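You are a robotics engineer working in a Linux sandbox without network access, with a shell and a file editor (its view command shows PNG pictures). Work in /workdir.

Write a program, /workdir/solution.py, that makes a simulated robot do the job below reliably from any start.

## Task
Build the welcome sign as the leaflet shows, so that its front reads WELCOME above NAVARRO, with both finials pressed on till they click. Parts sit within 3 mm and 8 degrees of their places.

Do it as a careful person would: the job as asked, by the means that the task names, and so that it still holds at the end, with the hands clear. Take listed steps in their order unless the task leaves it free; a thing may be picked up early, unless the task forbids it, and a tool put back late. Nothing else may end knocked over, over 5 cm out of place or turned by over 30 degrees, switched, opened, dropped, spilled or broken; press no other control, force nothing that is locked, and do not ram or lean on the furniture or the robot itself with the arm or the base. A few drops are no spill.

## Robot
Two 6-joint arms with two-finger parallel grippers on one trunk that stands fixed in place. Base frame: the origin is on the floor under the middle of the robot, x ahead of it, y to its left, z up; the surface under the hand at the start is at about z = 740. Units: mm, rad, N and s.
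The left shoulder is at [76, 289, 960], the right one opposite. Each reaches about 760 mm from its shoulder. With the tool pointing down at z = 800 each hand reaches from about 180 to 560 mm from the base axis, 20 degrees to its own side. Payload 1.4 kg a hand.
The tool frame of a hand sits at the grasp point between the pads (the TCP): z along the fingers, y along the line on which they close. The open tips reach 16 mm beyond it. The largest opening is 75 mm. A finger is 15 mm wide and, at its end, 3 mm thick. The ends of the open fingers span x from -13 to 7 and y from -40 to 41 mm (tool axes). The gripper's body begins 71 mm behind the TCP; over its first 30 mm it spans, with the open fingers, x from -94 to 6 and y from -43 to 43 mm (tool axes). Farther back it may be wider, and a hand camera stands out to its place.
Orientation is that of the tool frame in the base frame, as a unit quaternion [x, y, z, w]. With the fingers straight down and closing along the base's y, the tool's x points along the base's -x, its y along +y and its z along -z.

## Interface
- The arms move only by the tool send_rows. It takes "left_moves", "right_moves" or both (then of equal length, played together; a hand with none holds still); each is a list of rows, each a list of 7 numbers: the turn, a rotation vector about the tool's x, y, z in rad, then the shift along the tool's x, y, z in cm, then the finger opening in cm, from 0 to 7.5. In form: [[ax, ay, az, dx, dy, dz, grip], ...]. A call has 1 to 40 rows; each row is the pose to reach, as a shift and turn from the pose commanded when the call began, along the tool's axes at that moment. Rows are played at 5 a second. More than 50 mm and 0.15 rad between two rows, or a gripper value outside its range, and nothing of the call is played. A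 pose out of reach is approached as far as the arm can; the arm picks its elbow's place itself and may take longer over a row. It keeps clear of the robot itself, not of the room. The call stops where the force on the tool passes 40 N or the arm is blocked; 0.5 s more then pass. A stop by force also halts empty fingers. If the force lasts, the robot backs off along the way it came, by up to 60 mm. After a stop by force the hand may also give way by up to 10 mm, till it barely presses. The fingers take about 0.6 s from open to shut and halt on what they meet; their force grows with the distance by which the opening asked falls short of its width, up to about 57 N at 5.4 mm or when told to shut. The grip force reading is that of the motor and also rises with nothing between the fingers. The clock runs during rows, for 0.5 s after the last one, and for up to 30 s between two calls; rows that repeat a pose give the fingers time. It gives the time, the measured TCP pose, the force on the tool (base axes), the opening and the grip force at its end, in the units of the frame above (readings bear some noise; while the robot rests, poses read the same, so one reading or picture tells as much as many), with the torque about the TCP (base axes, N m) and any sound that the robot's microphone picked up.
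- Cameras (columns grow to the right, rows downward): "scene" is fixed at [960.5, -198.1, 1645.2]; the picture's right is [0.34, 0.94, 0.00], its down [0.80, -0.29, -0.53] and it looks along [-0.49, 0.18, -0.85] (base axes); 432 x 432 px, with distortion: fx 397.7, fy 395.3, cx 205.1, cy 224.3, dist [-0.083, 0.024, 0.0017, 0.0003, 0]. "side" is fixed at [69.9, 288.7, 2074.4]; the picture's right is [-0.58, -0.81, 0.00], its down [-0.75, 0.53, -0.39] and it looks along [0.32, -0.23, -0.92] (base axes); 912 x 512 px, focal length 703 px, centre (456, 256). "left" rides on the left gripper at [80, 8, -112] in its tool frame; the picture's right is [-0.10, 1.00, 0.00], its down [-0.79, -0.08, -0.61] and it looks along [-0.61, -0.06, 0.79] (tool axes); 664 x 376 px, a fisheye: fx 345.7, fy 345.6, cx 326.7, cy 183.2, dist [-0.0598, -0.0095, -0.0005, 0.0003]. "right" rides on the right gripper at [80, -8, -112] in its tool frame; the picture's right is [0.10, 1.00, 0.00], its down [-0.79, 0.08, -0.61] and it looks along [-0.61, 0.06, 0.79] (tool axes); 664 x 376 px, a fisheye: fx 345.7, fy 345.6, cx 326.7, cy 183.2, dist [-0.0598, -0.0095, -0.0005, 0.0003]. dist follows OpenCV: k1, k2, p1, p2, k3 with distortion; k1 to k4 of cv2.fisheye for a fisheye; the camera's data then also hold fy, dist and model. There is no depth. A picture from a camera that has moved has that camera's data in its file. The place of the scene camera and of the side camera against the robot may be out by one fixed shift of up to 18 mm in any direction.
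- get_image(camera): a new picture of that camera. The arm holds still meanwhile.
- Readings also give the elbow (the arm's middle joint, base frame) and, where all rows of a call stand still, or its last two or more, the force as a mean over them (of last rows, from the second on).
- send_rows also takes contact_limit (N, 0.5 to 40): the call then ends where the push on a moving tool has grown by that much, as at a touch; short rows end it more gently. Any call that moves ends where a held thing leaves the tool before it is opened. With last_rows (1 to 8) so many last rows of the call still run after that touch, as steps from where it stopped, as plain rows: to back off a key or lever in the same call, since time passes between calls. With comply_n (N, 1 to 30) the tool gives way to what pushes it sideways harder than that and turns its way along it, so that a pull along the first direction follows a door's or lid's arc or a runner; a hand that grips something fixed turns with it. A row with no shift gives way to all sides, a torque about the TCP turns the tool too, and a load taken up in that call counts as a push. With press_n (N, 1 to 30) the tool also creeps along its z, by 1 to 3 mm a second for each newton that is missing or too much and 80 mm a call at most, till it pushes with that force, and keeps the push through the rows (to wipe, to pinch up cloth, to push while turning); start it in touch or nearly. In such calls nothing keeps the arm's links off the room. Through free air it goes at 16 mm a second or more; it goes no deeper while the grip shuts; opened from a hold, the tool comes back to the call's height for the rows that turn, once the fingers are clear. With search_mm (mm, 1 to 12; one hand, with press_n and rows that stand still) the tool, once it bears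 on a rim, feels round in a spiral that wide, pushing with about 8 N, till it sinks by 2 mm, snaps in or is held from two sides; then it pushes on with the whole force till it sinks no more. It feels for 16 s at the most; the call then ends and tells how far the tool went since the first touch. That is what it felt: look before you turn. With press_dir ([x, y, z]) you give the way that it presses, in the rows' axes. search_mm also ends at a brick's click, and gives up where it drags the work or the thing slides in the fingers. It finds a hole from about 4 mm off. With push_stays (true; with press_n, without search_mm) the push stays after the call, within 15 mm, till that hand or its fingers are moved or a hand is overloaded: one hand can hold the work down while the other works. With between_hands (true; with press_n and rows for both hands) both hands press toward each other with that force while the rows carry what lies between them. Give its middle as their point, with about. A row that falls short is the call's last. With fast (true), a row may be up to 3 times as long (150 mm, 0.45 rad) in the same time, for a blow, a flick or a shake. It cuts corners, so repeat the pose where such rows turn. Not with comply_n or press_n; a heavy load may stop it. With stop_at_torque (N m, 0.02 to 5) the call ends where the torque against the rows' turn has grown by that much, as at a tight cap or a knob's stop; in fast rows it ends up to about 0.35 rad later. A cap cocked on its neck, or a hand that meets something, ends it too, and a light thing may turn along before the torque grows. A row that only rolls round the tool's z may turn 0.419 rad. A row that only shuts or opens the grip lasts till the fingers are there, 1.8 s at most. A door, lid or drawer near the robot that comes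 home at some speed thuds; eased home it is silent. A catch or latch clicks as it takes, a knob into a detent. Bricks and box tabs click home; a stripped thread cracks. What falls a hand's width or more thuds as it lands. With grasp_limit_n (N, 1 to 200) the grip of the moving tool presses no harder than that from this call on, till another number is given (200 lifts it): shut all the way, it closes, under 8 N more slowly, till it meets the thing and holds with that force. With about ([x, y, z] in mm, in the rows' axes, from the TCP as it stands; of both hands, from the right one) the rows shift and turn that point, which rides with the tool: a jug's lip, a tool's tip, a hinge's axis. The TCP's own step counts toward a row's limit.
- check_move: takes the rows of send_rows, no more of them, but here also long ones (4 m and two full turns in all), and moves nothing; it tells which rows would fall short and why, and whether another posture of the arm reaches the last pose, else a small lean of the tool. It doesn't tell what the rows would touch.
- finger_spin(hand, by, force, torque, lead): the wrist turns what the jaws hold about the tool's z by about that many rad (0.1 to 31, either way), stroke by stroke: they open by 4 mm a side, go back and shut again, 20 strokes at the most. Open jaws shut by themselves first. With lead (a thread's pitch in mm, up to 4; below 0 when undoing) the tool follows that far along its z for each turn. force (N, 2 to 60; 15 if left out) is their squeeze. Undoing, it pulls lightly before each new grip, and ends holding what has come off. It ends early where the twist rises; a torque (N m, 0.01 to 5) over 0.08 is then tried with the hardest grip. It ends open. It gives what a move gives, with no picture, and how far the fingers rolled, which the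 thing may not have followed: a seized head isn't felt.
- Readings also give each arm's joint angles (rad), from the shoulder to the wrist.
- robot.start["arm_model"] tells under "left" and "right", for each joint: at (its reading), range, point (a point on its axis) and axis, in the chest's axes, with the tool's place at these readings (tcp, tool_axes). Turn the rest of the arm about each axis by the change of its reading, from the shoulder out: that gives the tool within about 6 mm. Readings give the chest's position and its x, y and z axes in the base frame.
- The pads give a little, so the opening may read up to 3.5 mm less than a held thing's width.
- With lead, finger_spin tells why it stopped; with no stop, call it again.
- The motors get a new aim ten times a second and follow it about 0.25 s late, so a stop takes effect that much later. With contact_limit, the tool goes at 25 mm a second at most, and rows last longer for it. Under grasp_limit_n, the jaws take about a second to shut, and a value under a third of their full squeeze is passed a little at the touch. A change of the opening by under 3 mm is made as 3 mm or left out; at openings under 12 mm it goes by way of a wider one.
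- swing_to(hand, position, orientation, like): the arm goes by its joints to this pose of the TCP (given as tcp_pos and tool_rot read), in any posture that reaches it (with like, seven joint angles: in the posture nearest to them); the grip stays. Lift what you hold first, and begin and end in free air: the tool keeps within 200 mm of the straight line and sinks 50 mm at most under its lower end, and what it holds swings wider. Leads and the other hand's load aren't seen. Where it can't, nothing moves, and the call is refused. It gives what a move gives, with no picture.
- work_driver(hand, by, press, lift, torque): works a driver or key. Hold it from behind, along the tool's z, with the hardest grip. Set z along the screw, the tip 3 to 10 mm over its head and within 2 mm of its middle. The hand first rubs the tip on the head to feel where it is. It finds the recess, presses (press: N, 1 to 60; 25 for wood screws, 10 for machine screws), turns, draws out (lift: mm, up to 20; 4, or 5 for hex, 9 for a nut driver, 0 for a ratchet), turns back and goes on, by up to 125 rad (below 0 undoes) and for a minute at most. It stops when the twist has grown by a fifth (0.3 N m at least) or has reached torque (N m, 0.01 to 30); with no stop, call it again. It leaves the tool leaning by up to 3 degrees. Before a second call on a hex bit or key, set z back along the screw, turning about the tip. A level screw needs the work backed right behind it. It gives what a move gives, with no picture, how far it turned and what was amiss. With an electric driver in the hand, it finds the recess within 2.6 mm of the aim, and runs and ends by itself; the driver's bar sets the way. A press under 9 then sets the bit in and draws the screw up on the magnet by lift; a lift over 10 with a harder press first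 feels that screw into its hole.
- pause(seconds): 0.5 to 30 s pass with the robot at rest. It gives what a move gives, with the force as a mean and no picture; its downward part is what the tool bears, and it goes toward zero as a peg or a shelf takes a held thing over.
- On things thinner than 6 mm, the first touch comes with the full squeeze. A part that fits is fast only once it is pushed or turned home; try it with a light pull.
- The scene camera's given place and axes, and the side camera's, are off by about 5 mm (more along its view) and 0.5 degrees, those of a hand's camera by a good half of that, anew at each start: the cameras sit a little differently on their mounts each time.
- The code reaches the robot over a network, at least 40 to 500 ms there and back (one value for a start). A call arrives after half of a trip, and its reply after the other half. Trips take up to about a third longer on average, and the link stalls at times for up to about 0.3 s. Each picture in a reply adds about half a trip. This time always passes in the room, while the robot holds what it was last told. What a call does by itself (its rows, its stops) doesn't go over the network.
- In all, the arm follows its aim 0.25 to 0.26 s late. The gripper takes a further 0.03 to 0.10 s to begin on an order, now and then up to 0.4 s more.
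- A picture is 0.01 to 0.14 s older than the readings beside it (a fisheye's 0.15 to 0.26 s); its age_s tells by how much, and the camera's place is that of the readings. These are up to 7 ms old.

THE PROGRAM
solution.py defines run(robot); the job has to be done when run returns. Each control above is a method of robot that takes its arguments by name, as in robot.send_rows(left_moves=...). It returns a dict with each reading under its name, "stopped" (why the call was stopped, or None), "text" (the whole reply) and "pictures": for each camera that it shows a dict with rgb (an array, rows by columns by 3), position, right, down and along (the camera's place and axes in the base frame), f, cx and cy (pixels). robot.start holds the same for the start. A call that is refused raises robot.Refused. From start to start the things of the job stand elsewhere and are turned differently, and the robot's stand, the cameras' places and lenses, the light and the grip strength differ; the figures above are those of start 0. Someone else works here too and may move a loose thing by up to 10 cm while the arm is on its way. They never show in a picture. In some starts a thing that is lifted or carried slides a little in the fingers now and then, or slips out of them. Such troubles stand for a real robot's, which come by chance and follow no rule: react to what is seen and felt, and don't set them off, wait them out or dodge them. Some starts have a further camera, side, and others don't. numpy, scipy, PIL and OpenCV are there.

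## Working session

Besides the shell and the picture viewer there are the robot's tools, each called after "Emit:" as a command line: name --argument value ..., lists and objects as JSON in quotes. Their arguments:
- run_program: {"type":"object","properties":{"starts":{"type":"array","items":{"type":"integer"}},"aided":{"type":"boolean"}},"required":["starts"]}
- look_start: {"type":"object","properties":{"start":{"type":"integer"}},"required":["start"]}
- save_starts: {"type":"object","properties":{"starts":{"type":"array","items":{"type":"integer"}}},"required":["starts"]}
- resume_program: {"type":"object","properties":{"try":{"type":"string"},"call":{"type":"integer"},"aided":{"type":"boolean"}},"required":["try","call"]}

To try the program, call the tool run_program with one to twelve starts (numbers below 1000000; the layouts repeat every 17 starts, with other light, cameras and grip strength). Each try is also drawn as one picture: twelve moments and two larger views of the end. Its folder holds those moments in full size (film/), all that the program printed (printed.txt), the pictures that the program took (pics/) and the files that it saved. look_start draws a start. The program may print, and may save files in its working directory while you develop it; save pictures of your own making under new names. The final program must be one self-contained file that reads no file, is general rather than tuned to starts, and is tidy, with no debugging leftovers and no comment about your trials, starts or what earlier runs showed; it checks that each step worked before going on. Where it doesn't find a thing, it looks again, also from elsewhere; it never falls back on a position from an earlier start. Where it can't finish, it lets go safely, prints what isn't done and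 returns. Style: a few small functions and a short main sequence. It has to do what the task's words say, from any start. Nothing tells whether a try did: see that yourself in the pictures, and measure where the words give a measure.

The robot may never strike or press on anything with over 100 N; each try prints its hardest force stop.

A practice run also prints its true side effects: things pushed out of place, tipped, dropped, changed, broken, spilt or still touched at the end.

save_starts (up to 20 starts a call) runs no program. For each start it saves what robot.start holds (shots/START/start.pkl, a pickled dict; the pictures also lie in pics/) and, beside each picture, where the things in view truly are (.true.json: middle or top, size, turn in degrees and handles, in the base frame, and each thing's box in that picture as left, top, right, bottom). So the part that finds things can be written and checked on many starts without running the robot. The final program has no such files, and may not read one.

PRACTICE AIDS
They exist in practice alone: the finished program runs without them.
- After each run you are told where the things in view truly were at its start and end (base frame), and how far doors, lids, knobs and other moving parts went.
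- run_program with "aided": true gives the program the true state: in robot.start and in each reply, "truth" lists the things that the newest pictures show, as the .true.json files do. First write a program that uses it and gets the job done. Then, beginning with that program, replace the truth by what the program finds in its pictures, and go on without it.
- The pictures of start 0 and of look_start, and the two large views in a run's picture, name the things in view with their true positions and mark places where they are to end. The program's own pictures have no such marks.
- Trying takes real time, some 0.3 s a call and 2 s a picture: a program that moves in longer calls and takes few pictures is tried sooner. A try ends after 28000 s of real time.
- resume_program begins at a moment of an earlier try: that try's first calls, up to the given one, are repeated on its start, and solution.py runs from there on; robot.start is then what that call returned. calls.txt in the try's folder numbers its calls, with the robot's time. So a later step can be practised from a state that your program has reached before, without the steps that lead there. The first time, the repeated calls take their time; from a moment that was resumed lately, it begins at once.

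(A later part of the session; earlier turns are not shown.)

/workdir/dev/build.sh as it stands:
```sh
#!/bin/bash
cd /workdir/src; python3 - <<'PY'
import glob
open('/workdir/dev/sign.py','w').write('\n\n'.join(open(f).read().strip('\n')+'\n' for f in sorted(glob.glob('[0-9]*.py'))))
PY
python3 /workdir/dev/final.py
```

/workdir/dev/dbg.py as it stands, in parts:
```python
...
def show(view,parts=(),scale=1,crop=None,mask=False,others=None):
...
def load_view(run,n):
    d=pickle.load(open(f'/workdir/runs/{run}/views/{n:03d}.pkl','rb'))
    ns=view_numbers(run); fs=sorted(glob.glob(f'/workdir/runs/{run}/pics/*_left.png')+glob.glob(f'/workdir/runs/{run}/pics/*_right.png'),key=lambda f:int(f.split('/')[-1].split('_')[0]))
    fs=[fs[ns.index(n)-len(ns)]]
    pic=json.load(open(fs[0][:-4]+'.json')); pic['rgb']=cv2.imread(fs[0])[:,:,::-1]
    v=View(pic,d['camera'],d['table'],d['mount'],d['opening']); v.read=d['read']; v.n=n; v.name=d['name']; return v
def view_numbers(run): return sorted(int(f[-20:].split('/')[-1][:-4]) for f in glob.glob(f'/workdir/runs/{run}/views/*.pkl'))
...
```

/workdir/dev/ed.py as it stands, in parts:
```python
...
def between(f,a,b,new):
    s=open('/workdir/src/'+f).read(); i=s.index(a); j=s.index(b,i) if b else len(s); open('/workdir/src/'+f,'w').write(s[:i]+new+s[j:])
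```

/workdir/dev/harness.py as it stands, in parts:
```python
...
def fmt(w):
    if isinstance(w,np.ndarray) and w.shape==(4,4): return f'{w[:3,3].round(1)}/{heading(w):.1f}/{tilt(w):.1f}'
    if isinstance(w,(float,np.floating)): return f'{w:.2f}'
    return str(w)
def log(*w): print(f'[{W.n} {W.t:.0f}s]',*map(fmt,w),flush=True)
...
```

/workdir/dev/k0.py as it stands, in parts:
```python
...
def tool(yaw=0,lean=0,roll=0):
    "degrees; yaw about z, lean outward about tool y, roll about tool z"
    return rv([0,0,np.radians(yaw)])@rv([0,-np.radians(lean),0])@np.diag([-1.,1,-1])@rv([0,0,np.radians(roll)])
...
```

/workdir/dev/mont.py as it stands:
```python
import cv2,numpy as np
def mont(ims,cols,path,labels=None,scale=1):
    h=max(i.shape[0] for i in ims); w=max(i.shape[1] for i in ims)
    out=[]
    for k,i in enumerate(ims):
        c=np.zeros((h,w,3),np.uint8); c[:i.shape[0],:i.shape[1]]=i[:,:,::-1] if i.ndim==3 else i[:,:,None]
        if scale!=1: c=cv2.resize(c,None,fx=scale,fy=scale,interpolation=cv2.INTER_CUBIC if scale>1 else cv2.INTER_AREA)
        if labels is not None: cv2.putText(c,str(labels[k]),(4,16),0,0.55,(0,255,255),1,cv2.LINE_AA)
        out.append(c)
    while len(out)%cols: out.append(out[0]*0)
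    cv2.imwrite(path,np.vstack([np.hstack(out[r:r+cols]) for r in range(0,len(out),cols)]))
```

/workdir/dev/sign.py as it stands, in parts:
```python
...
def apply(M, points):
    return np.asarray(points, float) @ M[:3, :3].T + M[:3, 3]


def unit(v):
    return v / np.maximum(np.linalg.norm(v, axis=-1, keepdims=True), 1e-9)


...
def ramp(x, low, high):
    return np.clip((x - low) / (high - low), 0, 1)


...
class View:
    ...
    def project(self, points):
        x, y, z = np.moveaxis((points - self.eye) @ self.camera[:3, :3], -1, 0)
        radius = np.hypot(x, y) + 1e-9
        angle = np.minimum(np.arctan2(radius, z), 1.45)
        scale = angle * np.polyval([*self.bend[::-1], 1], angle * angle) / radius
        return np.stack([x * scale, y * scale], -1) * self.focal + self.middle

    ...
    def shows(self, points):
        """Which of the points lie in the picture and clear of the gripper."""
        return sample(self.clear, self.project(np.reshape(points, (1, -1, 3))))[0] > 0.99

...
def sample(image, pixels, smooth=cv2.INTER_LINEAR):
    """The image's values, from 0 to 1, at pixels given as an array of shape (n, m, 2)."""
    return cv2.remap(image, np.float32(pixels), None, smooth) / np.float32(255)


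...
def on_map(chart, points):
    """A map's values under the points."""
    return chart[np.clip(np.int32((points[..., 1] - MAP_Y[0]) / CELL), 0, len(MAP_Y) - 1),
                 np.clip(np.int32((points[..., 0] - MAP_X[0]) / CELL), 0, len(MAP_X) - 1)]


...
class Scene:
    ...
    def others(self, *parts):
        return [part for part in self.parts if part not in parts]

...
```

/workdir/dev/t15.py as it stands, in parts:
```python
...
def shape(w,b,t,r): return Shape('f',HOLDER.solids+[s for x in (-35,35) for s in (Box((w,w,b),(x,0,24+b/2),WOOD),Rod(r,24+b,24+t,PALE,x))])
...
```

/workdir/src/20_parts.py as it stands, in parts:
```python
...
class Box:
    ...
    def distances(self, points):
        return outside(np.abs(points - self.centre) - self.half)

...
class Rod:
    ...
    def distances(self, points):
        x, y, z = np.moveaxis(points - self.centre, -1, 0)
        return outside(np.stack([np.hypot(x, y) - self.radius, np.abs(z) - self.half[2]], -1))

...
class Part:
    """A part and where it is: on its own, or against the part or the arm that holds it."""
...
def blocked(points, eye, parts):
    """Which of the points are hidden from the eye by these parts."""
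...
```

```bash
cd /workdir/runs; sed -n '1,/advance/p' 029_start19/log.txt | grep -vE "settled" | cut -c1-150 | tail -42; grep -n -B8 -A1 "the post is not where it was" 029_start19/log.txt | grep -v settled | cut -c1-170 | head -50
```

```text
[50 69s] calibration 10 10 [0.5  0.41 0.84 0.06 0.07 0.11] [2.26 0.75 2.87 0.36 0.27 0.33] [ 0.11 -0.24  0.74 -0.87  0.6  -3.06] [-0.08  0.36 -0.26 -0
[80 109s]    seen rail [376.4   5.1 761.8]/-97.8/0.0 2.93
[80 109s] found rail [376.4   5.1 761.8]/-97.8/0.0 2.93
[80 109s]    seen letter [400.5 258.6 739.9]/-87.1/0.1 2.57
[80 109s] found letter [400.5 258.6 739.9]/-87.1/0.1 2.57
[80 109s]    seen letter [ 393.3 -379.6  739.9]/-117.3/0.2 2.79
[80 109s] found letter [ 393.3 -379.6  739.9]/-117.3/0.2 2.79
[80 109s]    seen letter [445.  274.8 739.9]/-95.3/0.2 2.66
[80 109s] found letter [445.  274.8 739.9]/-95.3/0.2 2.66
[80 109s]    seen letter [ 450.4 -427.1  739.9]/-62.2/0.1 2.52
[80 109s] found letter [ 450.4 -427.1  739.9]/-62.2/0.1 2.52
[80 109s]    seen letter [502.4 347.3 739.8]/-71.9/0.1 2.48
[80 109s] found letter [502.4 347.3 739.8]/-71.9/0.1 2.48
[80 109s]    seen letter [321.5 246.1 739.8]/-117.7/0.1 2.38
[80 109s] found letter [321.5 246.1 739.8]/-117.7/0.1 2.38
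[80 109s]    seen letter [ 441.6 -274.8  739.9]/-108.9/0.0 2.46
[80 109s] found letter [ 441.6 -274.8  739.9]/-108.9/0.0 2.46
[80 109s]    seen letter [ 541.  -226.7  739.7]/-60.9/0.3 2.64
[80 109s] found letter [ 541.  -226.7  739.7]/-60.9/0.3 2.64
[80 109s]    seen letter [580.7 343.6 739.8]/-123.0/0.3 2.64
[80 109s] found letter [580.7 343.6 739.8]/-123.0/0.3 2.64
[80 109s]    seen letter [521.5 293.4 739.8]/-60.6/0.1 2.35
[80 109s] found letter [521.5 293.4 739.8]/-60.6/0.1 2.35
[80 109s]    seen letter [ 441.8 -221.5  739.9]/-117.9/0.3 2.50
[80 109s] found letter [ 441.8 -221.5  739.9]/-117.9/0.3 2.50
[80 109s]    seen letter [485.8 234.9 739.9]/-107.6/0.2 2.68
[80 109s] found letter [485.8 234.9 739.9]/-107.6/0.2 2.68
[80 109s]    seen letter [ 562.9 -368.8  739.8]/-113.5/0.3 2.51
[80 109s] found letter [ 562.9 -368.8  739.8]/-113.5/0.3 2.51
[80 109s]    seen letter [ 617.6 -173.7  739.7]/-83.8/0.2 2.56
[80 109s] found letter [ 617.6 -173.7  739.7]/-83.8/0.2 2.56
[80 109s]    seen finial [ 674.1 -356.   740. ]/-179.8/0.1 2.43
[80 109s] found finial [ 674.1 -356.   740. ]/-179.8/0.1 2.43
[80 109s]    seen finial [ 609.1 -240.6  739.9]/-89.7/0.1 2.70
[80 109s] found finial [ 609.1 -240.6  739.9]/-89.7/0.1 2.70
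[80 109s]    seen post [680.8 302.3 740.3]/-65.9/0.0 0.74
[80 109s] found post [680.8 302.3 740.3]/-65.9/0.0 0.74
[80 109s]    seen post [711.3 238.2 740.4]/-64.5/0.1 0.68
[80 109s] found post [711.3 238.2 740.4]/-64.5/0.1 0.68
[80 109s] == advance 19
216-[264 533s]    sight base [-0.47 -1.13 -1.22  0.24 -0.2   0.23] 0.99 206
217-[264 533s]    sight letter O [-0.06  0.21  0.34  0.99  0.1  -0.07] 1.00 52
218-[264 533s]    sits letter O [-0.06  0.21  0.34  0.99  0.1  -0.07]
219-[264 533s] == advance 12
220-[264 533s] take post left [711.3 238.2 740.4]/25.5/0.1 lean 52.39 final False
222-[268 546s]    sight post [-7.73 -7.79 10.97  0.2  -0.68 -0.4 ] 0.87 91
223-[268 546s] lost post [707.7 227.9 751.4]/25.1/0.6
224:[268 546s] TROUBLE the post is not where it was
225-[278 559s] stray [728. 220. 750.]
--
244-[322 655s]    seen post [ 543.7 -117.9  751.8]/-178.3/90.2 2.26
245-[322 655s] found post [ 543.7 -117.9  751.8]/-178.3/90.2 2.26
246-[322 655s] == advance 12
247-[322 655s] take post left [680.8 302.3 740.3]/24.1/0.0 lean 59.99 final False
250-[327 673s]    sight post [-9.07 -6.47 12.17  0.25 -0.03 -1.  ] 0.83 95
251-[327 673s] lost post [675.2 292.6 752.5]/23.1/0.3
252:[327 673s] TROUBLE the post is not where it was
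253-[337 687s] stray [694. 290. 750.]
--
268-[372 747s]    seen post [ 608.1 -147.1  751.5]/-17.4/90.0 2.42
269-[372 747s] found post [ 608.1 -147.1  751.5]/-17.4/90.0 2.42
270-[372 747s] == advance 12
271-[372 747s] take post left [ 543.7 -117.9  751.8]/141.8/90.2 lean 45.15 final False
274-[377 766s]    sight post [-1.31  1.91 -0.73 -0.76  2.37  0.04] 0.49 124
275-[377 766s] lost post [ 543.7 -117.9  751.8]/141.8/90.2
276:[377 766s] TROUBLE the post is not where it was
277-[388 784s] stray [548. -94. 750.]
```

```bash
cd /workdir/runs; grep -n -B6 "is not where it was" 029_start18/log.txt | grep -v settled | cut -c1-170 | head -90
```

```text
161-[209 411s] == advance 14
162-[209 411s] take letter R right [ 648.8 -225.7  739.8]/-136.4/0.2 lean 45.18 final False
165-[214 428s]    sight letter R [-0.45  2.85 -0.98 -0.02 -0.12  0.61] 0.41 70
166-[214 428s] lost letter R [ 648.8 -225.7  739.8]/-136.4/0.2
167:[214 428s] TROUBLE the letter R is not where it was
--
171-[232 458s] found letter [ 649.8 -225.5  736.8]/-133.9/1.4 2.58
172-[232 458s] == advance 14
173-[232 458s] take letter R right [ 649.8 -225.5  736.8]/-133.9/1.4 lean 36.38 final True
175-[235 467s]    sight letter R [ 0.79  2.08  1.79 -0.02 -0.04 -1.34] 0.37 70
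176-[235 467s] lost letter R [ 649.8 -225.5  736.8]/-133.9/1.4
177:[235 467s] TROUBLE the letter R is not where it was
--
181-[253 497s] found letter [ 651.2 -225.4  736.8]/-133.7/1.0 2.67
182-[253 497s] == advance 14
183-[253 497s] take letter R right [ 651.2 -225.4  736.8]/-133.7/1.0 lean 36.03 final True
185-[256 506s]    sight letter R [ 1.74  0.99  1.94 -0.   -0.07 -0.86] 0.31 70
186-[256 506s] lost letter R [ 651.2 -225.4  736.8]/-133.7/1.0
187:[256 506s] TROUBLE the letter R is not where it was
--
191-[274 536s] found letter [ 651.2 -225.3  736.7]/-133.9/1.1 2.64
192-[274 536s] == advance 14
193-[274 536s] take letter R right [ 651.2 -225.3  736.7]/-133.9/1.1 lean 36.08 final True
195-[277 545s]    sight letter R [ 1.24 -0.3   1.87 -0.01 -0.01 -0.41] 0.31 70
196-[277 545s] lost letter R [ 651.2 -225.3  736.7]/-133.9/1.1
197:[277 545s] TROUBLE the letter R is not where it was
--
216-[313 612s]    sunk 1.14
217-[319 625s] == advance 14
218-[319 625s] take letter R right [ 596.  -243.9  739.9]/-156.0/0.0 lean 25.00 final True
220-[323 638s]    sight letter R [ 2.54  1.11 -0.63 -0.01  0.   -0.55] 0.29 70
221-[323 638s] lost letter R [ 596.  -243.9  739.9]/-156.0/0.0
222:[323 638s] TROUBLE the letter R is not where it was
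--
226-[341 669s] == advance 14
227-[341 669s] take letter R right [ 592.9 -248.7  739.9]/-156.8/0.1 lean 30.13 final True
230-[345 682s]    sight letter R [-1.94 -1.44 -1.28  0.   -0.   -0.07] 0.30 70
231-[345 682s] lost letter R [ 592.9 -248.7  739.9]/-156.8/0.1
232:[345 682s] TROUBLE the letter R is not where it was
--
407-[598 1245s] take rail left [530.1  11.6 791.4]/-87.5/90.8 lean 30.58 final False
411-[603 1271s]    sight rail [  0.35   2.16 -15.02  -7.46  -0.14  -4.6 ] 0.27 223
412-[603 1271s] lost rail [530.1  11.6 791.4]/-87.5/90.8
413:[603 1271s] TROUBLE the rail is not where it was
--
496-[962 2001s] found finial [286.2 129.1 766. ]/-99.9/0.0 0.53
497-[962 2001s] == advance 9
498-[962 2001s] take finial left [286.2 129.1 766. ]/-39.9/0.0 lean 24.97 final True
500-[965 2010s]    sight finial [ 7.68  2.71 -3.73 -0.01 -0.09  0.41] 0.36 28
501-[965 2010s] lost finial [286.2 129.1 766. ]/-39.9/0.0
502:[965 2010s] TROUBLE the finial is not where it was
--
572-[1135 2358s] found finial [295.  127.7 766. ]/-89.9/0.0 0.55
573-[1135 2358s] == advance 8
574-[1135 2358s] take finial right [295.  127.7 766. ]/-44.9/0.0 lean 25.00 final True
576-[1139 2374s]    sight finial [-6.92 -3.97 -0.96 -0.01 -0.02  0.39] 0.27 37
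577-[1139 2374s] lost finial [295.  127.7 766. ]/-44.9/0.0
578:[1139 2374s] TROUBLE the finial is not where it was
--
595-[1220 2529s] found finial [289.  125.5 766. ]/-170.4/0.0 0.55
596-[1220 2529s] == advance 8
597-[1220 2529s] take finial right [289.  125.5 766. ]/-35.4/0.0 lean 30.03 final True
599-[1224 2545s]    sight finial [ 2.31  3.92  0.92  0.01 -0.02  0.12] 0.19 37
600-[1224 2545s] lost finial [289.  125.5 766. ]/-35.4/0.0
601:[1224 2545s] TROUBLE the finial is not where it was
--
604-[1241 2578s] found finial [293.5 127.9 766. ]/-100.0/0.0 0.52
605-[1241 2578s] == advance 8
606-[1241 2578s] take finial right [293.5 127.9 766. ]/-40.0/0.0 lean 35.01 final True
608-[1245 2594s]    sight finial [ 2.03  2.19  5.37 -0.05  0.22 -1.53] 0.33 39
609-[1245 2594s] lost finial [293.5 127.9 766. ]/-40.0/0.0
610:[1245 2594s] TROUBLE the finial is not where it was
--
617-[1286 2671s] found finial [292.2 125.1 766. ]/-170.0/0.0 0.53
618-[1286 2671s] == advance 8
619-[1286 2671s] take finial right [292.2 125.1 766. ]/-35.0/0.0 lean 30.00 final True
621-[1290 2687s]    sight finial [-1.67  8.48  3.12  0.04 -0.1   0.68] 0.29 41
622-[1290 2687s] lost finial [292.2 125.1 766. ]/-35.0/0.0
623:[1290 2687s] TROUBLE the finial is not where it was
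--
626-[1307 2720s] found finial [293.5 128.1 766. ]/-179.9/0.0 0.52
627-[1307 2720s] == advance 8
628-[1307 2720s] take finial right [293.5 128.1 766. ]/-44.9/0.0 lean 24.99 final True
630-[1311 2736s]    sight finial [-5.7  -4.48 -1.5  -0.01 -0.04  0.51] 0.26 39
631-[1311 2736s] lost finial [293.5 128.1 766. ]/-44.9/0.0
632:[1311 2736s] TROUBLE the finial is not where it was
633:The sign is not done: the finial is not where it was. Still to be put in: finial, letter W, letter E, letter L, letter C, letter O, letter M, letter E.
```

```bash
cd /workdir/dev; cat v.py; cat dbg.py; cat t16.py; cat t35.py; python3 v.py 029_start18 214 235 323 345
```

```text
"python3 v.py run n1 n2 ... : montage of logged views"
from harness import *
import sys
run=sys.argv[1]; ns=[int(a) for a in sys.argv[2:]]
al=view_numbers(run)
if len(ns)==2 and ns[1]<0: ns=[n for n in al if n>=ns[0]][:-ns[1]]
mont([show(load_view(run,n)) for n in ns],2 if len(ns)<5 else 3,'/workdir/tmp/a.png',ns,1 if len(ns)<5 else .75)
import sys; sys.path.insert(0,'/workdir/dev')
from sign import *
import sign, pickle, time
from mont import mont
np.set_printoptions(precision=2,suppress=True,linewidth=170)
def camera_of(pic): return pose(Rotation.from_matrix(np.array([pic['right'],pic['down'],pic['along']]).T).as_matrix(),pic['position'])
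def show(view,parts=(),scale=1,crop=None,mask=False,others=None):
    im=(np.clip(view.rgb*view.balance*0.5,0,1)**0.8*255).astype(np.uint8)
    if mask: im[view.clear<128]=im[view.clear<128]//2+np.uint8([0,0,90])
    im=cv2.resize(im,None,fx=scale,fy=scale,interpolation=cv2.INTER_CUBIC)
    for p in parts:
        s=Scan(view,p.shape,p.pose,[o for o in (parts if others is None else others) if o is not p],2)
        if not s.count: continue
        o,w=s.peaks()
        for u,a,b in zip(s.pixels,o,w):
            c=(0,255,255) if abs(a)<0.8 and b>0.3 else (255,0,255)
            x,y=np.int32(((u+0.5)*scale-0.5).round())
            im[max(y,0):y+1+(scale>1),max(x,0):x+1+(scale>1)]=c
    if crop is not None:
        c,w,h=crop; u,v=np.int32(view.project(np.array(c,float))*scale)
        u=np.clip(u-w//2,0,im.shape[1]-w); v=np.clip(v-h//2,0,im.shape[0]-h); im=im[v:v+h,u:u+w]
    return np.ascontiguousarray(im[::-1,::-1])
import json,glob
def load_view(run,n):
    d=pickle.load(open(f'/workdir/runs/{run}/views/{n:03d}.pkl','rb'))
    ns=view_numbers(run); fs=sorted(glob.glob(f'/workdir/runs/{run}/pics/*_left.png')+glob.glob(f'/workdir/runs/{run}/pics/*_right.png'),key=lambda f:int(f.split('/')[-1].split('_')[0]))
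    fs=[fs[ns.index(n)-len(ns)]]
    pic=json.load(open(fs[0][:-4]+'.json')); pic['rgb']=cv2.imread(fs[0])[:,:,::-1]
    v=View(pic,d['camera'],d['table'],d['mount'],d['opening']); v.read=d['read']; v.n=n; v.name=d['name']; return v
def view_numbers(run): return sorted(int(f[-20:].split('/')[-1][:-4]) for f in glob.glob(f'/workdir/runs/{run}/views/*.pkl'))
def top_view(scene,extra=()):
    im=np.zeros(scene.from_edge.shape+(3,),np.uint8); im[scene.from_edge>0]=(40,90,40); im[scene.from_leaflet<0]=(160,160,160)
    im=np.ascontiguousarray(im.transpose(1,0,2)[::-1,::-1])
    px=lambda P: np.int32(np.c_[len(MAP_Y)-1-(P[:,1]-MAP_Y[0])/CELL,len(MAP_X)-1-(P[:,0]-MAP_X[0])/CELL].round())
    for p in list(scene.parts)+list(extra):
        P=px(apply(p.pose,p.shape.points)); cv2.polylines(im,[cv2.convexHull(P)],True,(255,60,60) if p in extra else (255,255,255))
        if p.letter: cv2.putText(im,p.letter,tuple(int(c) for c in P.mean(0)+[-5,-6]),0,.45,(255,255,0))
    return im
import copyreg
def _shape(n): return getattr(sign,n)
copyreg.pickle(Shape,lambda s:(_shape,([k for k,v in vars(sign).items() if v is s][0],)))
"offline first survey pass"
from harness import *
for run in sys.argv[1:]:
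    f=sorted(glob.glob(f'/workdir/runs/{run}/s0*.pkl'))[0]
    n0,ref=pickle.load(open(f,'rb'))
    L=open(f'/workdir/runs/{run}/log.txt').read().splitlines()
    c=int(next(l for l in L[::-1] if 'calibration' in l)[1:].split()[0])
    ns=[n for n in view_numbers(run) if c<n<=n0][:14]
    V=[load_view(run,n) for n in ns]
    scene=Scene(ref.arms,ref.base.pose); t=time.time(); scene.chart(V)
    admit(scene.parts,sightings(V,scene.parts,guesses_for(V,scene.parts,scene.area,STANDING)))
    bad=[(str(p),min(np.linalg.norm(p.middle-q.middle) for q in ref.all(p.shape)).round()) for p in scene.parts if ref.all(p.shape) and min(np.linalg.norm(p.middle-q.middle) for q in ref.all(p.shape))>4]
    print(run,{s.name:len(scene.all(s)) for s in STOCK},bad,stray(V,scene.parts,scene.area),f'{time.time()-t:.0f}s',np.round([p.support for p in scene.all(FINIAL)+scene.all(POST)],2))
"offline look_into: run checkpoint first_view shape"
from harness import *
run,ck,n=sys.argv[1],int(sys.argv[2]),int(sys.argv[3])
n0,scene=pickle.load(open(f'/workdir/runs/{run}/s{ck:04d}.pkl','rb'))
V=[load_view(run,m) for m in view_numbers(run) if m>=n][:3]
spot=np.array(sys.argv[4:7],float)
p=min(scene.others(scene.base),key=lambda p:np.linalg.norm(p.middle-spot)) if len(sys.argv)<8 else [p for p in scene.parts if str(p)==sys.argv[7] and not p.host][int(sys.argv[8]) if len(sys.argv)>8 else 0]
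print('without',p,fmt(p.pose)); scene.parts.remove(p)
sign.log=lambda *w: print(*map(fmt,w)); sign.look_at=lambda *a: V
t=time.time(); look_into(scene,spot,0); print(time.time()-t)
mont([show(v,scene.parts[-1:],2,(spot,440,440),others=scene.parts) for v in V],3,'/workdir/tmp/a.png')
```

View /workdir/tmp/a.png

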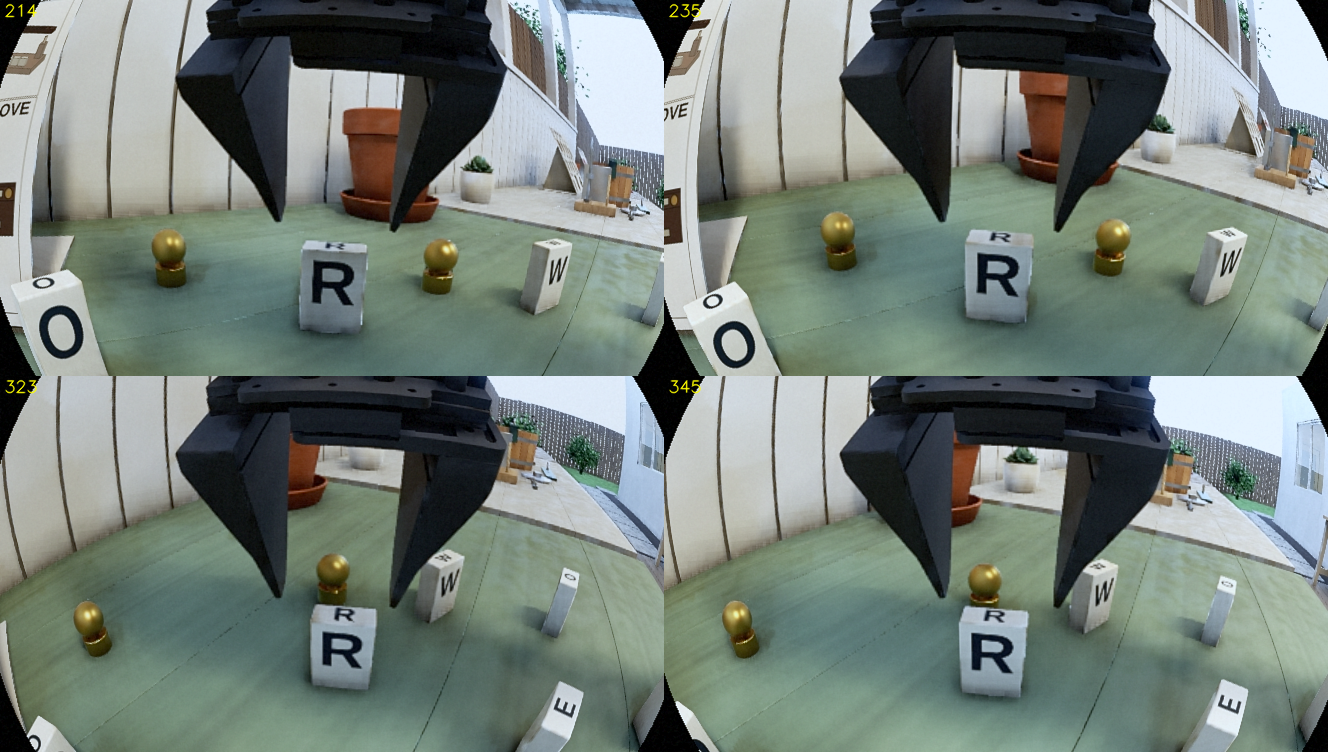

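```bash
cd /workdir/dev; cat > t36.py <<'E'
from harness import *
run='029_start18'
ims=[]
for ck,n in ((209,214),(319,323)):
    n0,scene=pickle.load(open(f'/workdir/runs/{run}/s{ck:04d}.pkl','rb'))
    v=load_view(run,n)
    p=min(scene.all(BLOCK),key=lambda p:np.linalg.norm(p.middle-v.tool[:3,3]))
    f=Fit([v],BLOCK,p.pose,(4,4,2,.5,.5,7),scene.others(p)); print(f.share,f.count,fmt(f.pose))
    q=Part(BLOCK,f.pose)
    ims.append(show(v,[q],3,(p.middle,400,400)))
    u,w=np.int32(v.project(p.middle))
    m=cv2.resize(v.colours[WHITE][w-66:w+67,u-66:u+67],(400,400))[::-1,::-1]
    ims.append(np.dstack([m]*3))
    r,g,b=cv2.split(cv2.GaussianBlur(v.rgb*v.balance,(0,0),.8)+.06)
    for dz in (5,15,40):
        a,c=np.int32(v.project(apply(p.pose,[12,-8,dz]))); print(v.rgb[c,a],np.log(r/g)[c,a],np.log(b/g)[c,a])
    print(v.balance*100)
mont(ims,4,'/workdir/tmp/a.png')
E
python3 t36.py
```

```text
0.4142857142857143 70 [ 651.1 -227.5  738.9]/-135.8/0.2
[64 71 71] -0.15323068 0.084210806
[103 110 109] -0.13176614 0.07168409
[106 112 106] -0.11874393 0.033077236
[0.69 0.74 0.81]
0.2857142857142857 70 [ 594.1 -245.9  739.3]/-156.6/0.0
[86 92 90] -0.13590887 0.059823103
[122 132 129] -0.14466484 0.06580076
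[149 160 158] -0.1356527 0.07698084
[0.69 0.74 0.81]
```

View /workdir/tmp/a.png

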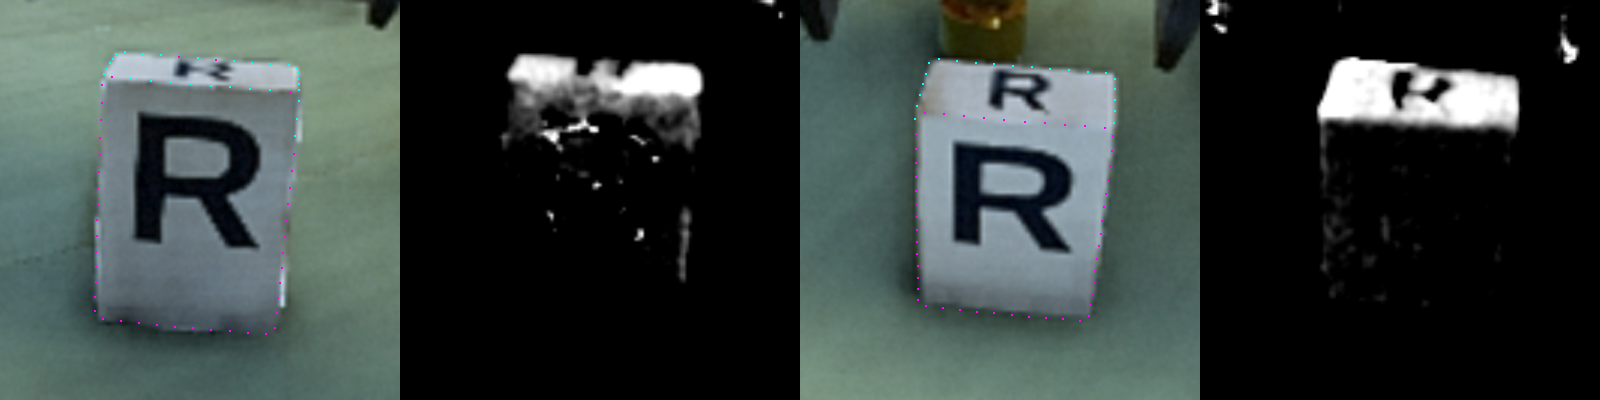

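```bash
cd /workdir/dev; cat > t37.py <<'E'
"colour samples per material -> tmp/col_<run>.pkl"
from harness import *
rng=np.random.default_rng(0)
def faces(sol):
    if isinstance(sol,Box):
        P=[]
        for i in range(3):
            for s in (-1,1):
                p=rng.uniform(-1,1,(30,3))*np.maximum(sol.half-2.5,1); p[:,i]=s*(sol.half[i]+.4); P.append(p+sol.centre)
        return np.vstack(P)
    if isinstance(sol,Ball): return sol.centre+unit(rng.normal(size=(120,3)))*sol.radius*.7
    a=rng.uniform(0,6.3,40); return sol.centre+np.c_[np.cos(a)*sol.radius*.5,np.sin(a)*sol.radius*.5,rng.uniform(-.7,.7,40)*sol.half[2]]
for run in sys.argv[1:]:
    cks=sorted(int(f[-8:-4]) for f in glob.glob(f'/workdir/runs/{run}/s0*.pkl')); ns=view_numbers(run); out=[]
    for k,ck in enumerate(cks[:30]):
        n0,scene=pickle.load(open(f'/workdir/runs/{run}/s{ck:04d}.pkl','rb'))
        use=[n for n in ns if n>ck][:1]+([n for n in ns if n<=ck][-12:] if k==0 else [])
        for n in use:
            v=load_view(run,n); im=cv2.GaussianBlur(v.rgb*v.balance,(0,0),.8)+.06
            def add(P,c,others,lightest=False):
                P=P[v.shows(P)&~blocked(P,v.eye,others)&(np.linalg.norm(P-v.eye,axis=1)<330)]
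                if len(P):
                    C=sample(im,v.project(P[None]))[0]*255
                    if lightest: C=C[C[:,1]>.45*np.percentile(C[:,1],70)]
                    out.append(np.c_[C,np.full(len(C),c)])
            for p in scene.parts:
                for sol in p.shape.solids:
                    if p.shape is BASE or p.shape is RAIL:
                        P=faces(sol); P=P[(P[:,2]<0)|(np.abs(P[:,0])>135)]
                    else: P=faces(sol)
                    add(apply(p.pose,P),sol.colour,scene.parts if isinstance(sol,Box) else scene.others(p),sol.colour==WHITE)
            P=np.c_[rng.uniform(-300,300,(300,2))+v.eye[:2],np.full(300,TABLE+.5)]
            P=P[(on_map(scene.area,P)>0)&(np.min([distances(P,p) for p in scene.parts],0)>6)]
            add(P,GREEN,scene.parts)
    pickle.dump(np.vstack(out),open(f'/workdir/tmp/col_{run}.pkl','wb'))
E
time python3 t37.py 028_start{7,8,13,14,15,16} 029_start{17,18,19,20,21,22}
cat > t38.py <<'E'
from harness import *
ims=[]
COL={WHITE:(255,255,255),WOOD:(255,90,40),PALE:(90,160,255),BRASS:(255,230,0),GREEN:(0,200,0)}
for f in sorted(glob.glob('/workdir/tmp/col_*.pkl'))[:int(sys.argv[1]) if len(sys.argv)>1 else 99]:
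    D=pickle.load(open(f,'rb')); im=np.zeros((330,330,3),np.uint8)
    px=lambda w,c:(np.clip(np.int32((w+.5)*220),0,329),np.clip(np.int32((.35-c)*220),0,329))
    for t in np.arange(-1,1.1,.2):
        x,y=px(np.array(t),np.array(t)); im[:,x]=90 if abs(t)<.01 else 40; im[y]=90 if abs(t)<.01 else 40
    D=D[np.random.permutation(len(D))]
    x,y=px(np.log(D[:,0]/D[:,1]),np.log(D[:,2]/D[:,1])); im[y,x]=np.array([COL[int(c)] for c in D[:,3]])
    ims.append(im)
mont(ims,4,'/workdir/tmp/a.png',[f[-11:-4] for f in sorted(glob.glob('/workdir/tmp/col_*.pkl'))])
E
python3 t38.py
```

```text
real	0m23.616s
user	0m21.715s
sys	0m1.403s
```

View /workdir/tmp/a.png

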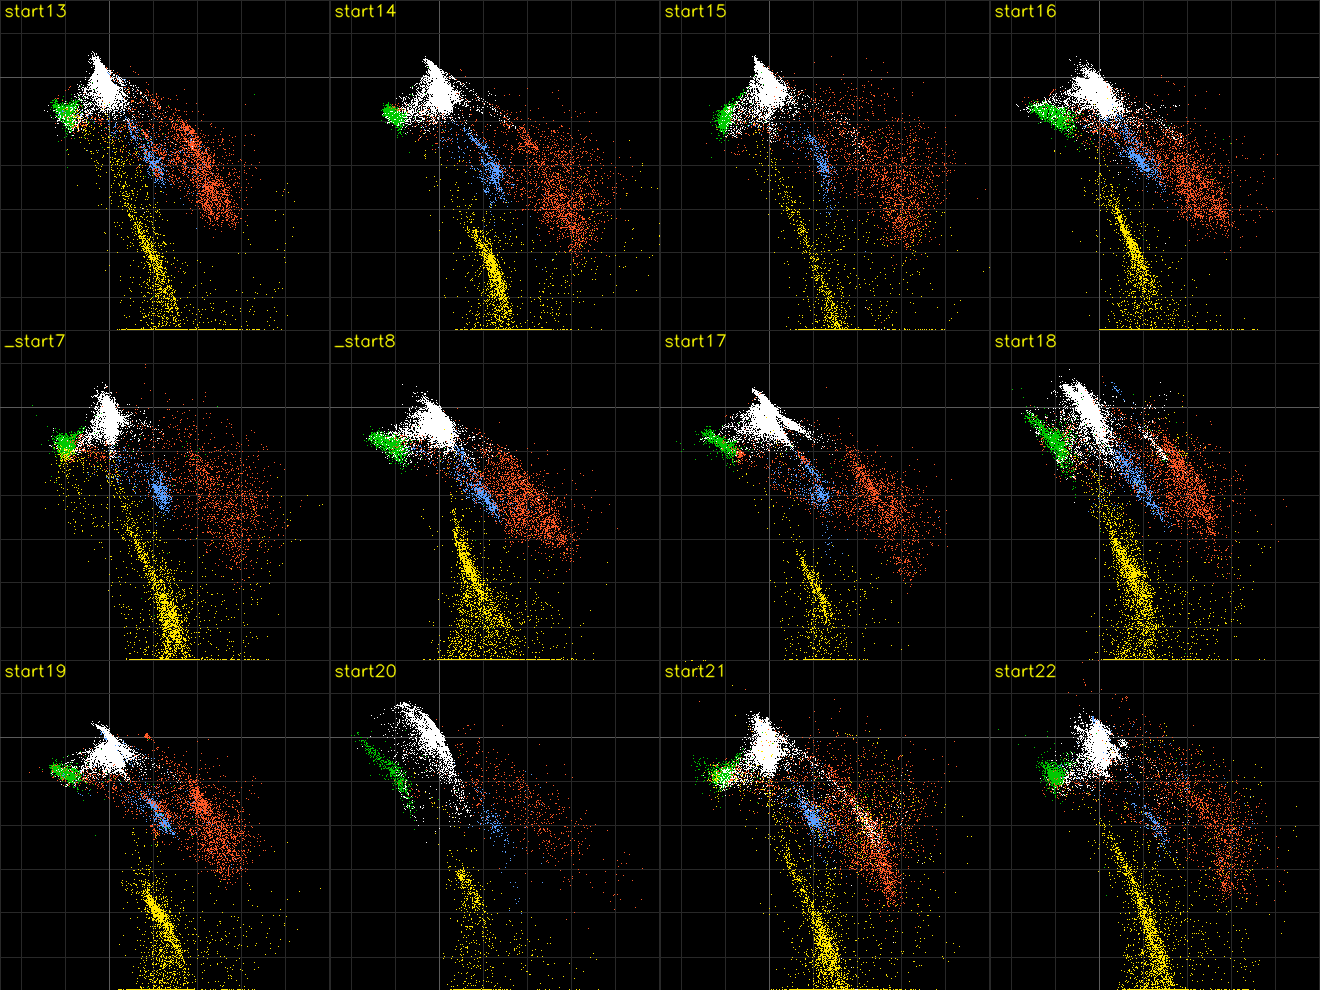

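```bash
cd /workdir/dev; cat > t39.py <<'E'
from harness import *
DS={f[-11:-4]:pickle.load(open(f,'rb')) for f in sorted(glob.glob('/workdir/tmp/col_*.pkl'))}
for k in (.3,.45,.6,.75):
    print('k',k)
    for name,D in DS.items():
        w,c=np.log(D[:,0]/D[:,1]),np.log(D[:,2]/D[:,1]); t=w+k*c
        q=lambda cl,ps:np.percentile(t[D[:,3]==cl],ps)
        if name[-2:] in('t7','16','18','20','22','14'): print(' ',name,'green',q(GREEN,[50,90,97]),'white',q(WHITE,[3,10,50,90,97]),'pale',q(PALE,[10,50,90]),'wood',q(WOOD,[10,25,50]),'brass',q(BRASS,[10,50,90]))
E
python3 t39.py
```

```text
k 0.3
  start14 green [-0.26 -0.23 -0.21] white [-0.21 -0.09 -0.01  0.01  0.05] pale [0.04 0.11 0.14] wood [0.12 0.29 0.36] brass [-0.18 -0.03  0.09]
  start16 green [-0.26 -0.2  -0.16] white [-0.24 -0.1  -0.02  0.01  0.05] pale [-0.    0.06  0.12] wood [-0.05  0.13  0.24] brass [-0.25 -0.1  -0.03]
  _start7 green [-0.25 -0.22 -0.16] white [-0.17 -0.07 -0.01  0.01  0.04] pale [-0.01  0.11  0.14] wood [-0.09  0.19  0.34] brass [-0.25 -0.06  0.03]
  start18 green [-0.25 -0.21 -0.15] white [-0.21 -0.12 -0.05 -0.02  0.07] pale [0.   0.06 0.12] wood [-0.08  0.15  0.26] brass [-0.28 -0.1  -0.01]
  start20 green [-0.26 -0.22 -0.2 ] white [-0.22 -0.12 -0.03  0.01  0.02] pale [0.08 0.13 0.17] wood [0.06 0.14 0.29] brass [-0.25 -0.09  0.01]
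  start22 green [-0.25 -0.22 -0.17] white [-0.16 -0.07 -0.01  0.02  0.05] pale [-0.01  0.12  0.33] wood [-0.01  0.19  0.35] brass [-0.21 -0.06  0.1 ]
k 0.45
  start14 green [-0.29 -0.26 -0.24] white [-0.23 -0.1  -0.02  0.    0.03] pale [-0.03  0.04  0.08] wood [0.07 0.21 0.28] brass [-0.38 -0.17 -0.07]
  start16 green [-0.28 -0.23 -0.19] white [-0.26 -0.12 -0.03  0.    0.03] pale [-0.05  0.01  0.06] wood [-0.09  0.08  0.17] brass [-0.44 -0.21 -0.16]
  _start7 green [-0.28 -0.24 -0.18] white [-0.2  -0.09 -0.02  0.01  0.03] pale [-0.06  0.05  0.08] wood [-0.12  0.14  0.28] brass [-0.38 -0.19 -0.09]
  start18 green [-0.28 -0.23 -0.17] white [-0.24 -0.12 -0.05 -0.02  0.06] pale [-0.03  0.02  0.07] wood [-0.13  0.1   0.21] brass [-0.47 -0.22 -0.12]
  start20 green [-0.28 -0.25 -0.23] white [-0.24 -0.11 -0.03  0.    0.01] pale [0.02 0.06 0.11] wood [0.02 0.11 0.25] brass [-0.43 -0.2  -0.1 ]
  start22 green [-0.28 -0.24 -0.18] white [-0.19 -0.08 -0.01  0.02  0.05] pale [-0.01  0.06  0.3 ] wood [-0.04  0.16  0.29] brass [-0.4  -0.2  -0.01]
k 0.6
  start14 green [-0.31 -0.29 -0.27] white [-0.26 -0.12 -0.02  0.01  0.02] pale [-0.1  -0.02  0.02] wood [0.01 0.14 0.21] brass [-0.57 -0.32 -0.19]
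  start16 green [-0.31 -0.26 -0.22] white [-0.28 -0.13 -0.04 -0.    0.02] pale [-0.09 -0.05 -0.  ] wood [-0.12  0.02  0.1 ] brass [-0.63 -0.33 -0.27]
  _start7 green [-0.3  -0.27 -0.2 ] white [-0.22 -0.1  -0.02  0.01  0.03] pale [-0.1  -0.01  0.03] wood [-0.16  0.09  0.22] brass [-0.56 -0.32 -0.2 ]
  start18 green [-0.31 -0.25 -0.19] white [-0.26 -0.12 -0.05 -0.02  0.05] pale [-0.08 -0.03  0.02] wood [-0.17  0.05  0.16] brass [-0.67 -0.34 -0.21]
  start20 green [-0.31 -0.28 -0.26] white [-0.27 -0.12 -0.04  0.    0.01] pale [-0.05  0.01  0.05] wood [-0.02  0.08  0.19] brass [-0.62 -0.31 -0.21]
  start22 green [-0.31 -0.27 -0.2 ] white [-0.21 -0.09 -0.01  0.02  0.04] pale [-0.06  0.02  0.26] wood [-0.08  0.11  0.23] brass [-0.59 -0.35 -0.12]
k 0.75
  start14 green [-0.34 -0.31 -0.29] white [-0.29 -0.14 -0.03  0.01  0.02] pale [-0.16 -0.07 -0.04] wood [-0.05  0.05  0.13] brass [-0.76 -0.47 -0.31]
  start16 green [-0.34 -0.29 -0.25] white [-0.3  -0.14 -0.05 -0.01  0.01] pale [-0.14 -0.1  -0.05] wood [-0.15 -0.04  0.03] brass [-0.82 -0.46 -0.37]
  _start7 green [-0.33 -0.29 -0.22] white [-0.24 -0.12 -0.03  0.01  0.03] pale [-0.14 -0.07 -0.02] wood [-0.2   0.03  0.15] brass [-0.76 -0.45 -0.29]
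  start18 green [-0.33 -0.27 -0.21] white [-0.29 -0.14 -0.06 -0.02  0.04] pale [-0.13 -0.08 -0.02] wood [-0.19 -0.    0.1 ] brass [-0.86 -0.46 -0.3 ]
  start20 green [-0.34 -0.3  -0.28] white [-0.29 -0.13 -0.04  0.01  0.01] pale [-0.12 -0.05  0.  ] wood [-0.07  0.04  0.14] brass [-0.81 -0.42 -0.33]
  start22 green [-0.34 -0.29 -0.22] white [-0.23 -0.11 -0.02  0.03  0.04] pale [-0.13 -0.03  0.23] wood [-0.13  0.05  0.18] brass [-0.79 -0.51 -0.23]
```

```bash
cd /workdir/dev; cat > t39.py <<'E'
from harness import *
DS={f[-11:-4]:pickle.load(open(f,'rb')) for f in sorted(glob.glob('/workdir/tmp/col_*.pkl'))}
def old(warm,cold):
    neutral = ramp(warm, -0.13, -0.07) * ramp(warm, 0.16, 0.10) * ramp(cold, -0.3, -0.2)
    brass = ramp(cold, -0.42, -0.55) * ramp(warm, 0.5, 0.4) * ramp(warm, -0.1, 0.0)
    return (neutral, ramp(warm, 0.15, 0.27), ramp(warm, 0.0, 0.08) * ramp(cold, -0.1, -0.2), brass, ramp(warm, -0.07, -0.13) * (1 - brass))
def new(warm,cold):
    tint=warm+.4*cold
    white=ramp(tint,-.195,-.135)*ramp(tint,.13,.07)*ramp(cold,-.3,-.2)
    brass=ramp(cold,-.42,-.55)*ramp(tint,.15,.07)*ramp(warm,-.1,0)
    return (white,np.maximum(ramp(warm,.15,.27)*ramp(tint,-.05,.03),ramp(tint,.08,.15)),ramp(warm,0,.08)*ramp(cold,-.1,-.2)*ramp(tint,-.15,-.08),brass,ramp(tint,-.135,-.195)*(1-brass))
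for f in (old,new):
    R=[]
    for name,D in DS.items():
        M=np.array(f(np.log(D[:,0]/D[:,1]),np.log(D[:,2]/D[:,1])))
        R.append([[M[m][D[:,3]==c].mean() for m in range(5)] for c in range(5)])
    R=np.array(R); print(f.__name__,'rows: true white wood pale brass green; mean | min of diagonal / max off'); 
    for c in range(5): print(R.mean(0)[c],np.where(np.arange(5)==c,R.min(0)[c],R.max(0)[c]))
E
python3 t39.py
```

```text
old rows: true white wood pale brass green; mean | min of diagonal / max off
[0.9  0.01 0.03 0.   0.08] [0.78 0.04 0.05 0.   0.18]
[0.06 0.8  0.84 0.06 0.05] [0.08 0.75 0.92 0.15 0.08]
[0.11 0.46 0.89 0.08 0.02] [0.23 0.72 0.66 0.21 0.08]
[0.01 0.49 0.94 0.88 0.02] [0.07 0.78 1.   0.7  0.12]
[0.01 0.01 0.01 0.   0.97] [0.02 0.02 0.03 0.   0.95]
new rows: true white wood pale brass green; mean | min of diagonal / max off
[0.93 0.01 0.02 0.   0.05] [0.88 0.04 0.05 0.   0.07]
[0.07 0.81 0.84 0.01 0.06] [0.1  0.77 0.92 0.03 0.09]
[0.13 0.46 0.89 0.07 0.03] [0.25 0.71 0.66 0.19 0.08]
[0.01 0.08 0.28 0.9  0.03] [0.07 0.17 0.48 0.72 0.13]
[0.02 0.01 0.01 0.   0.97] [0.03 0.02 0.02 0.   0.94]
```

```bash
cd /workdir/dev; cat ed.py; python3 - <<'E'
from ed import *
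between('30_vision.py','        neutral = ramp(warm','        self.colours = [','''        tint = warm + 0.4 * cold  # from green to red, and much the same in blue shade and in yellow sun
        brass = ramp(cold, -0.42, -0.55) * ramp(tint, 0.15, 0.07) * ramp(warm, -0.1, 0.0)
        colours = (ramp(tint, -0.195, -0.135) * ramp(tint, 0.13, 0.07) * ramp(cold, -0.3, -0.2),
                   np.maximum(ramp(warm, 0.15, 0.27) * ramp(tint, -0.05, 0.03), ramp(tint, 0.08, 0.15)),
                   ramp(warm, 0.0, 0.08) * ramp(cold, -0.1, -0.2) * ramp(tint, -0.15, -0.08) * ramp(tint, 0.24, 0.16),
                   brass, ramp(tint, -0.135, -0.195) * (1 - brass), ramp(green, 0.75, 0.55))
''')
E
./build.sh; sed -n '/class View/,/self.lens =/p' sign.py; python3 t36.py | grep -v '^\['; python3 t16.py 028_start{7,8,13,14,15,16} 029_start{17,18,19,20,21,22}
```

```text
def sub(f,a,b,n=1):
    s=open('/workdir/src/'+f).read(); assert s.count(a)>=1,(f,a); assert n==0 or s.count(a)==n,(f,a,s.count(a)); open('/workdir/src/'+f,'w').write(s.replace(a,b))
def between(f,a,b,new):
    s=open('/workdir/src/'+f).read(); i=s.index(a); j=s.index(b,i) if b else len(s); open('/workdir/src/'+f,'w').write(s[:i]+new+s[j:])
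class View:
    """A hand camera's picture, with the camera's pose and maps of the colours in it."""

    def __init__(self, picture, camera, table, mount, opening):
        self.focal = np.array([picture["f"], picture["fy"]])
        self.middle, self.bend = np.array([picture["cx"], picture["cy"]]), np.array(picture["dist"])
        self.camera, self.tool = camera, camera @ inv(mount)
        self.rgb, self.balance = np.ascontiguousarray(picture["rgb"], np.uint8), np.float32([0.81, 1, 0.835] / table)
        red, green, blue = cv2.split(cv2.GaussianBlur(self.rgb * self.balance, (0, 0), 0.8) + 0.06)
        warm, cold = np.log(red / green), np.log(blue / green)
        tint = warm + 0.4 * cold  # from green to red, and much the same in blue shade and in yellow sun
        brass = ramp(cold, -0.42, -0.55) * ramp(tint, 0.15, 0.07) * ramp(warm, -0.1, 0.0)
        colours = (ramp(tint, -0.195, -0.135) * ramp(tint, 0.13, 0.07) * ramp(cold, -0.3, -0.2),
                   np.maximum(ramp(warm, 0.15, 0.27) * ramp(tint, -0.05, 0.03), ramp(tint, 0.08, 0.15)),
                   ramp(warm, 0.0, 0.08) * ramp(cold, -0.1, -0.2) * ramp(tint, -0.15, -0.08) * ramp(tint, 0.24, 0.16),
                   brass, ramp(tint, -0.135, -0.195) * (1 - brass), ramp(green, 0.75, 0.55))
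        self.colours = [np.uint8(255 * colour) for colour in colours]
        self.lens = self.lens_mask()
0.8142857142857143 70 [ 651.6 -227.8  738.7]/-135.6/0.2
0.8571428571428571 70 [ 594.8 -247.6  738.3]/-155.8/0.2
028_start7 {'rail': 1, 'holder': 1, 'letter': 14, 'post': 2, 'finial': 2} [('finial', np.float64(4.0))] None 4s [2.72 2.58 2.57 2.36]
028_start8 {'rail': 1, 'holder': 1, 'letter': 14, 'post': 2, 'finial': 2} [] None 4s [2.55 2.74 2.71 2.36]
028_start13 {'rail': 1, 'holder': 1, 'letter': 13, 'post': 2, 'finial': 2} [('rail', np.float64(5.0)), ('letter', np.float64(7.0)), ('finial', np.float64(6.0)), ('post', np.float64(9.0)), ('post', np.float64(14.0))] [492. 454. 750.] 4s [2.55 2.77 1.74 1.73]
028_start14 {'rail': 1, 'holder': 1, 'letter': 14, 'post': 2, 'finial': 2} [('rail', np.float64(4.0)), ('letter', np.float64(7.0)), ('finial', np.float64(6.0))] None 4s [2.64 2.72 2.77 2.71]
028_start15 {'rail': 1, 'holder': 1, 'letter': 14, 'post': 2, 'finial': 2} [('letter', np.float64(9.0)), ('letter', np.float64(10.0)), ('letter', np.float64(10.0))] None 4s [2.63 2.75 1.62 2.62]
028_start16 {'rail': 1, 'holder': 1, 'letter': 14, 'post': 2, 'finial': 2} [('finial', np.float64(5.0))] None 4s [2.35 2.3  2.49 1.6 ]
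029_start17 {'rail': 1, 'holder': 1, 'letter': 13, 'post': 2, 'finial': 2} [('letter', np.float64(4.0)), ('post', np.float64(6.0))] [494. 286. 750.] 4s [2.51 2.58 1.83 2.55]
029_start18 {'rail': 1, 'holder': 1, 'letter': 14, 'post': 2, 'finial': 2} [] None 4s [2.5  2.66 2.52 2.44]
029_start19 {'rail': 1, 'holder': 1, 'letter': 14, 'post': 2, 'finial': 2} [('post', np.float64(16.0)), ('post', np.float64(15.0))] None 4s [2.45 2.68 1.65 1.66]
029_start20 {'rail': 1, 'holder': 1, 'letter': 13, 'post': 2, 'finial': 2} [('letter', np.float64(4.0))] [ 524. -310.  750.] 4s [2.23 2.67 2.33 2.46]
029_start21 {'rail': 1, 'holder': 1, 'letter': 14, 'post': 2, 'finial': 2} [] None 4s [2.36 2.79 2.37 1.61]
029_start22 {'rail': 1, 'holder': 0, 'letter': 14, 'post': 2, 'finial': 2} [('letter', np.float64(4.0))] None 5s [2.58 2.72 1.41 1.51]
```

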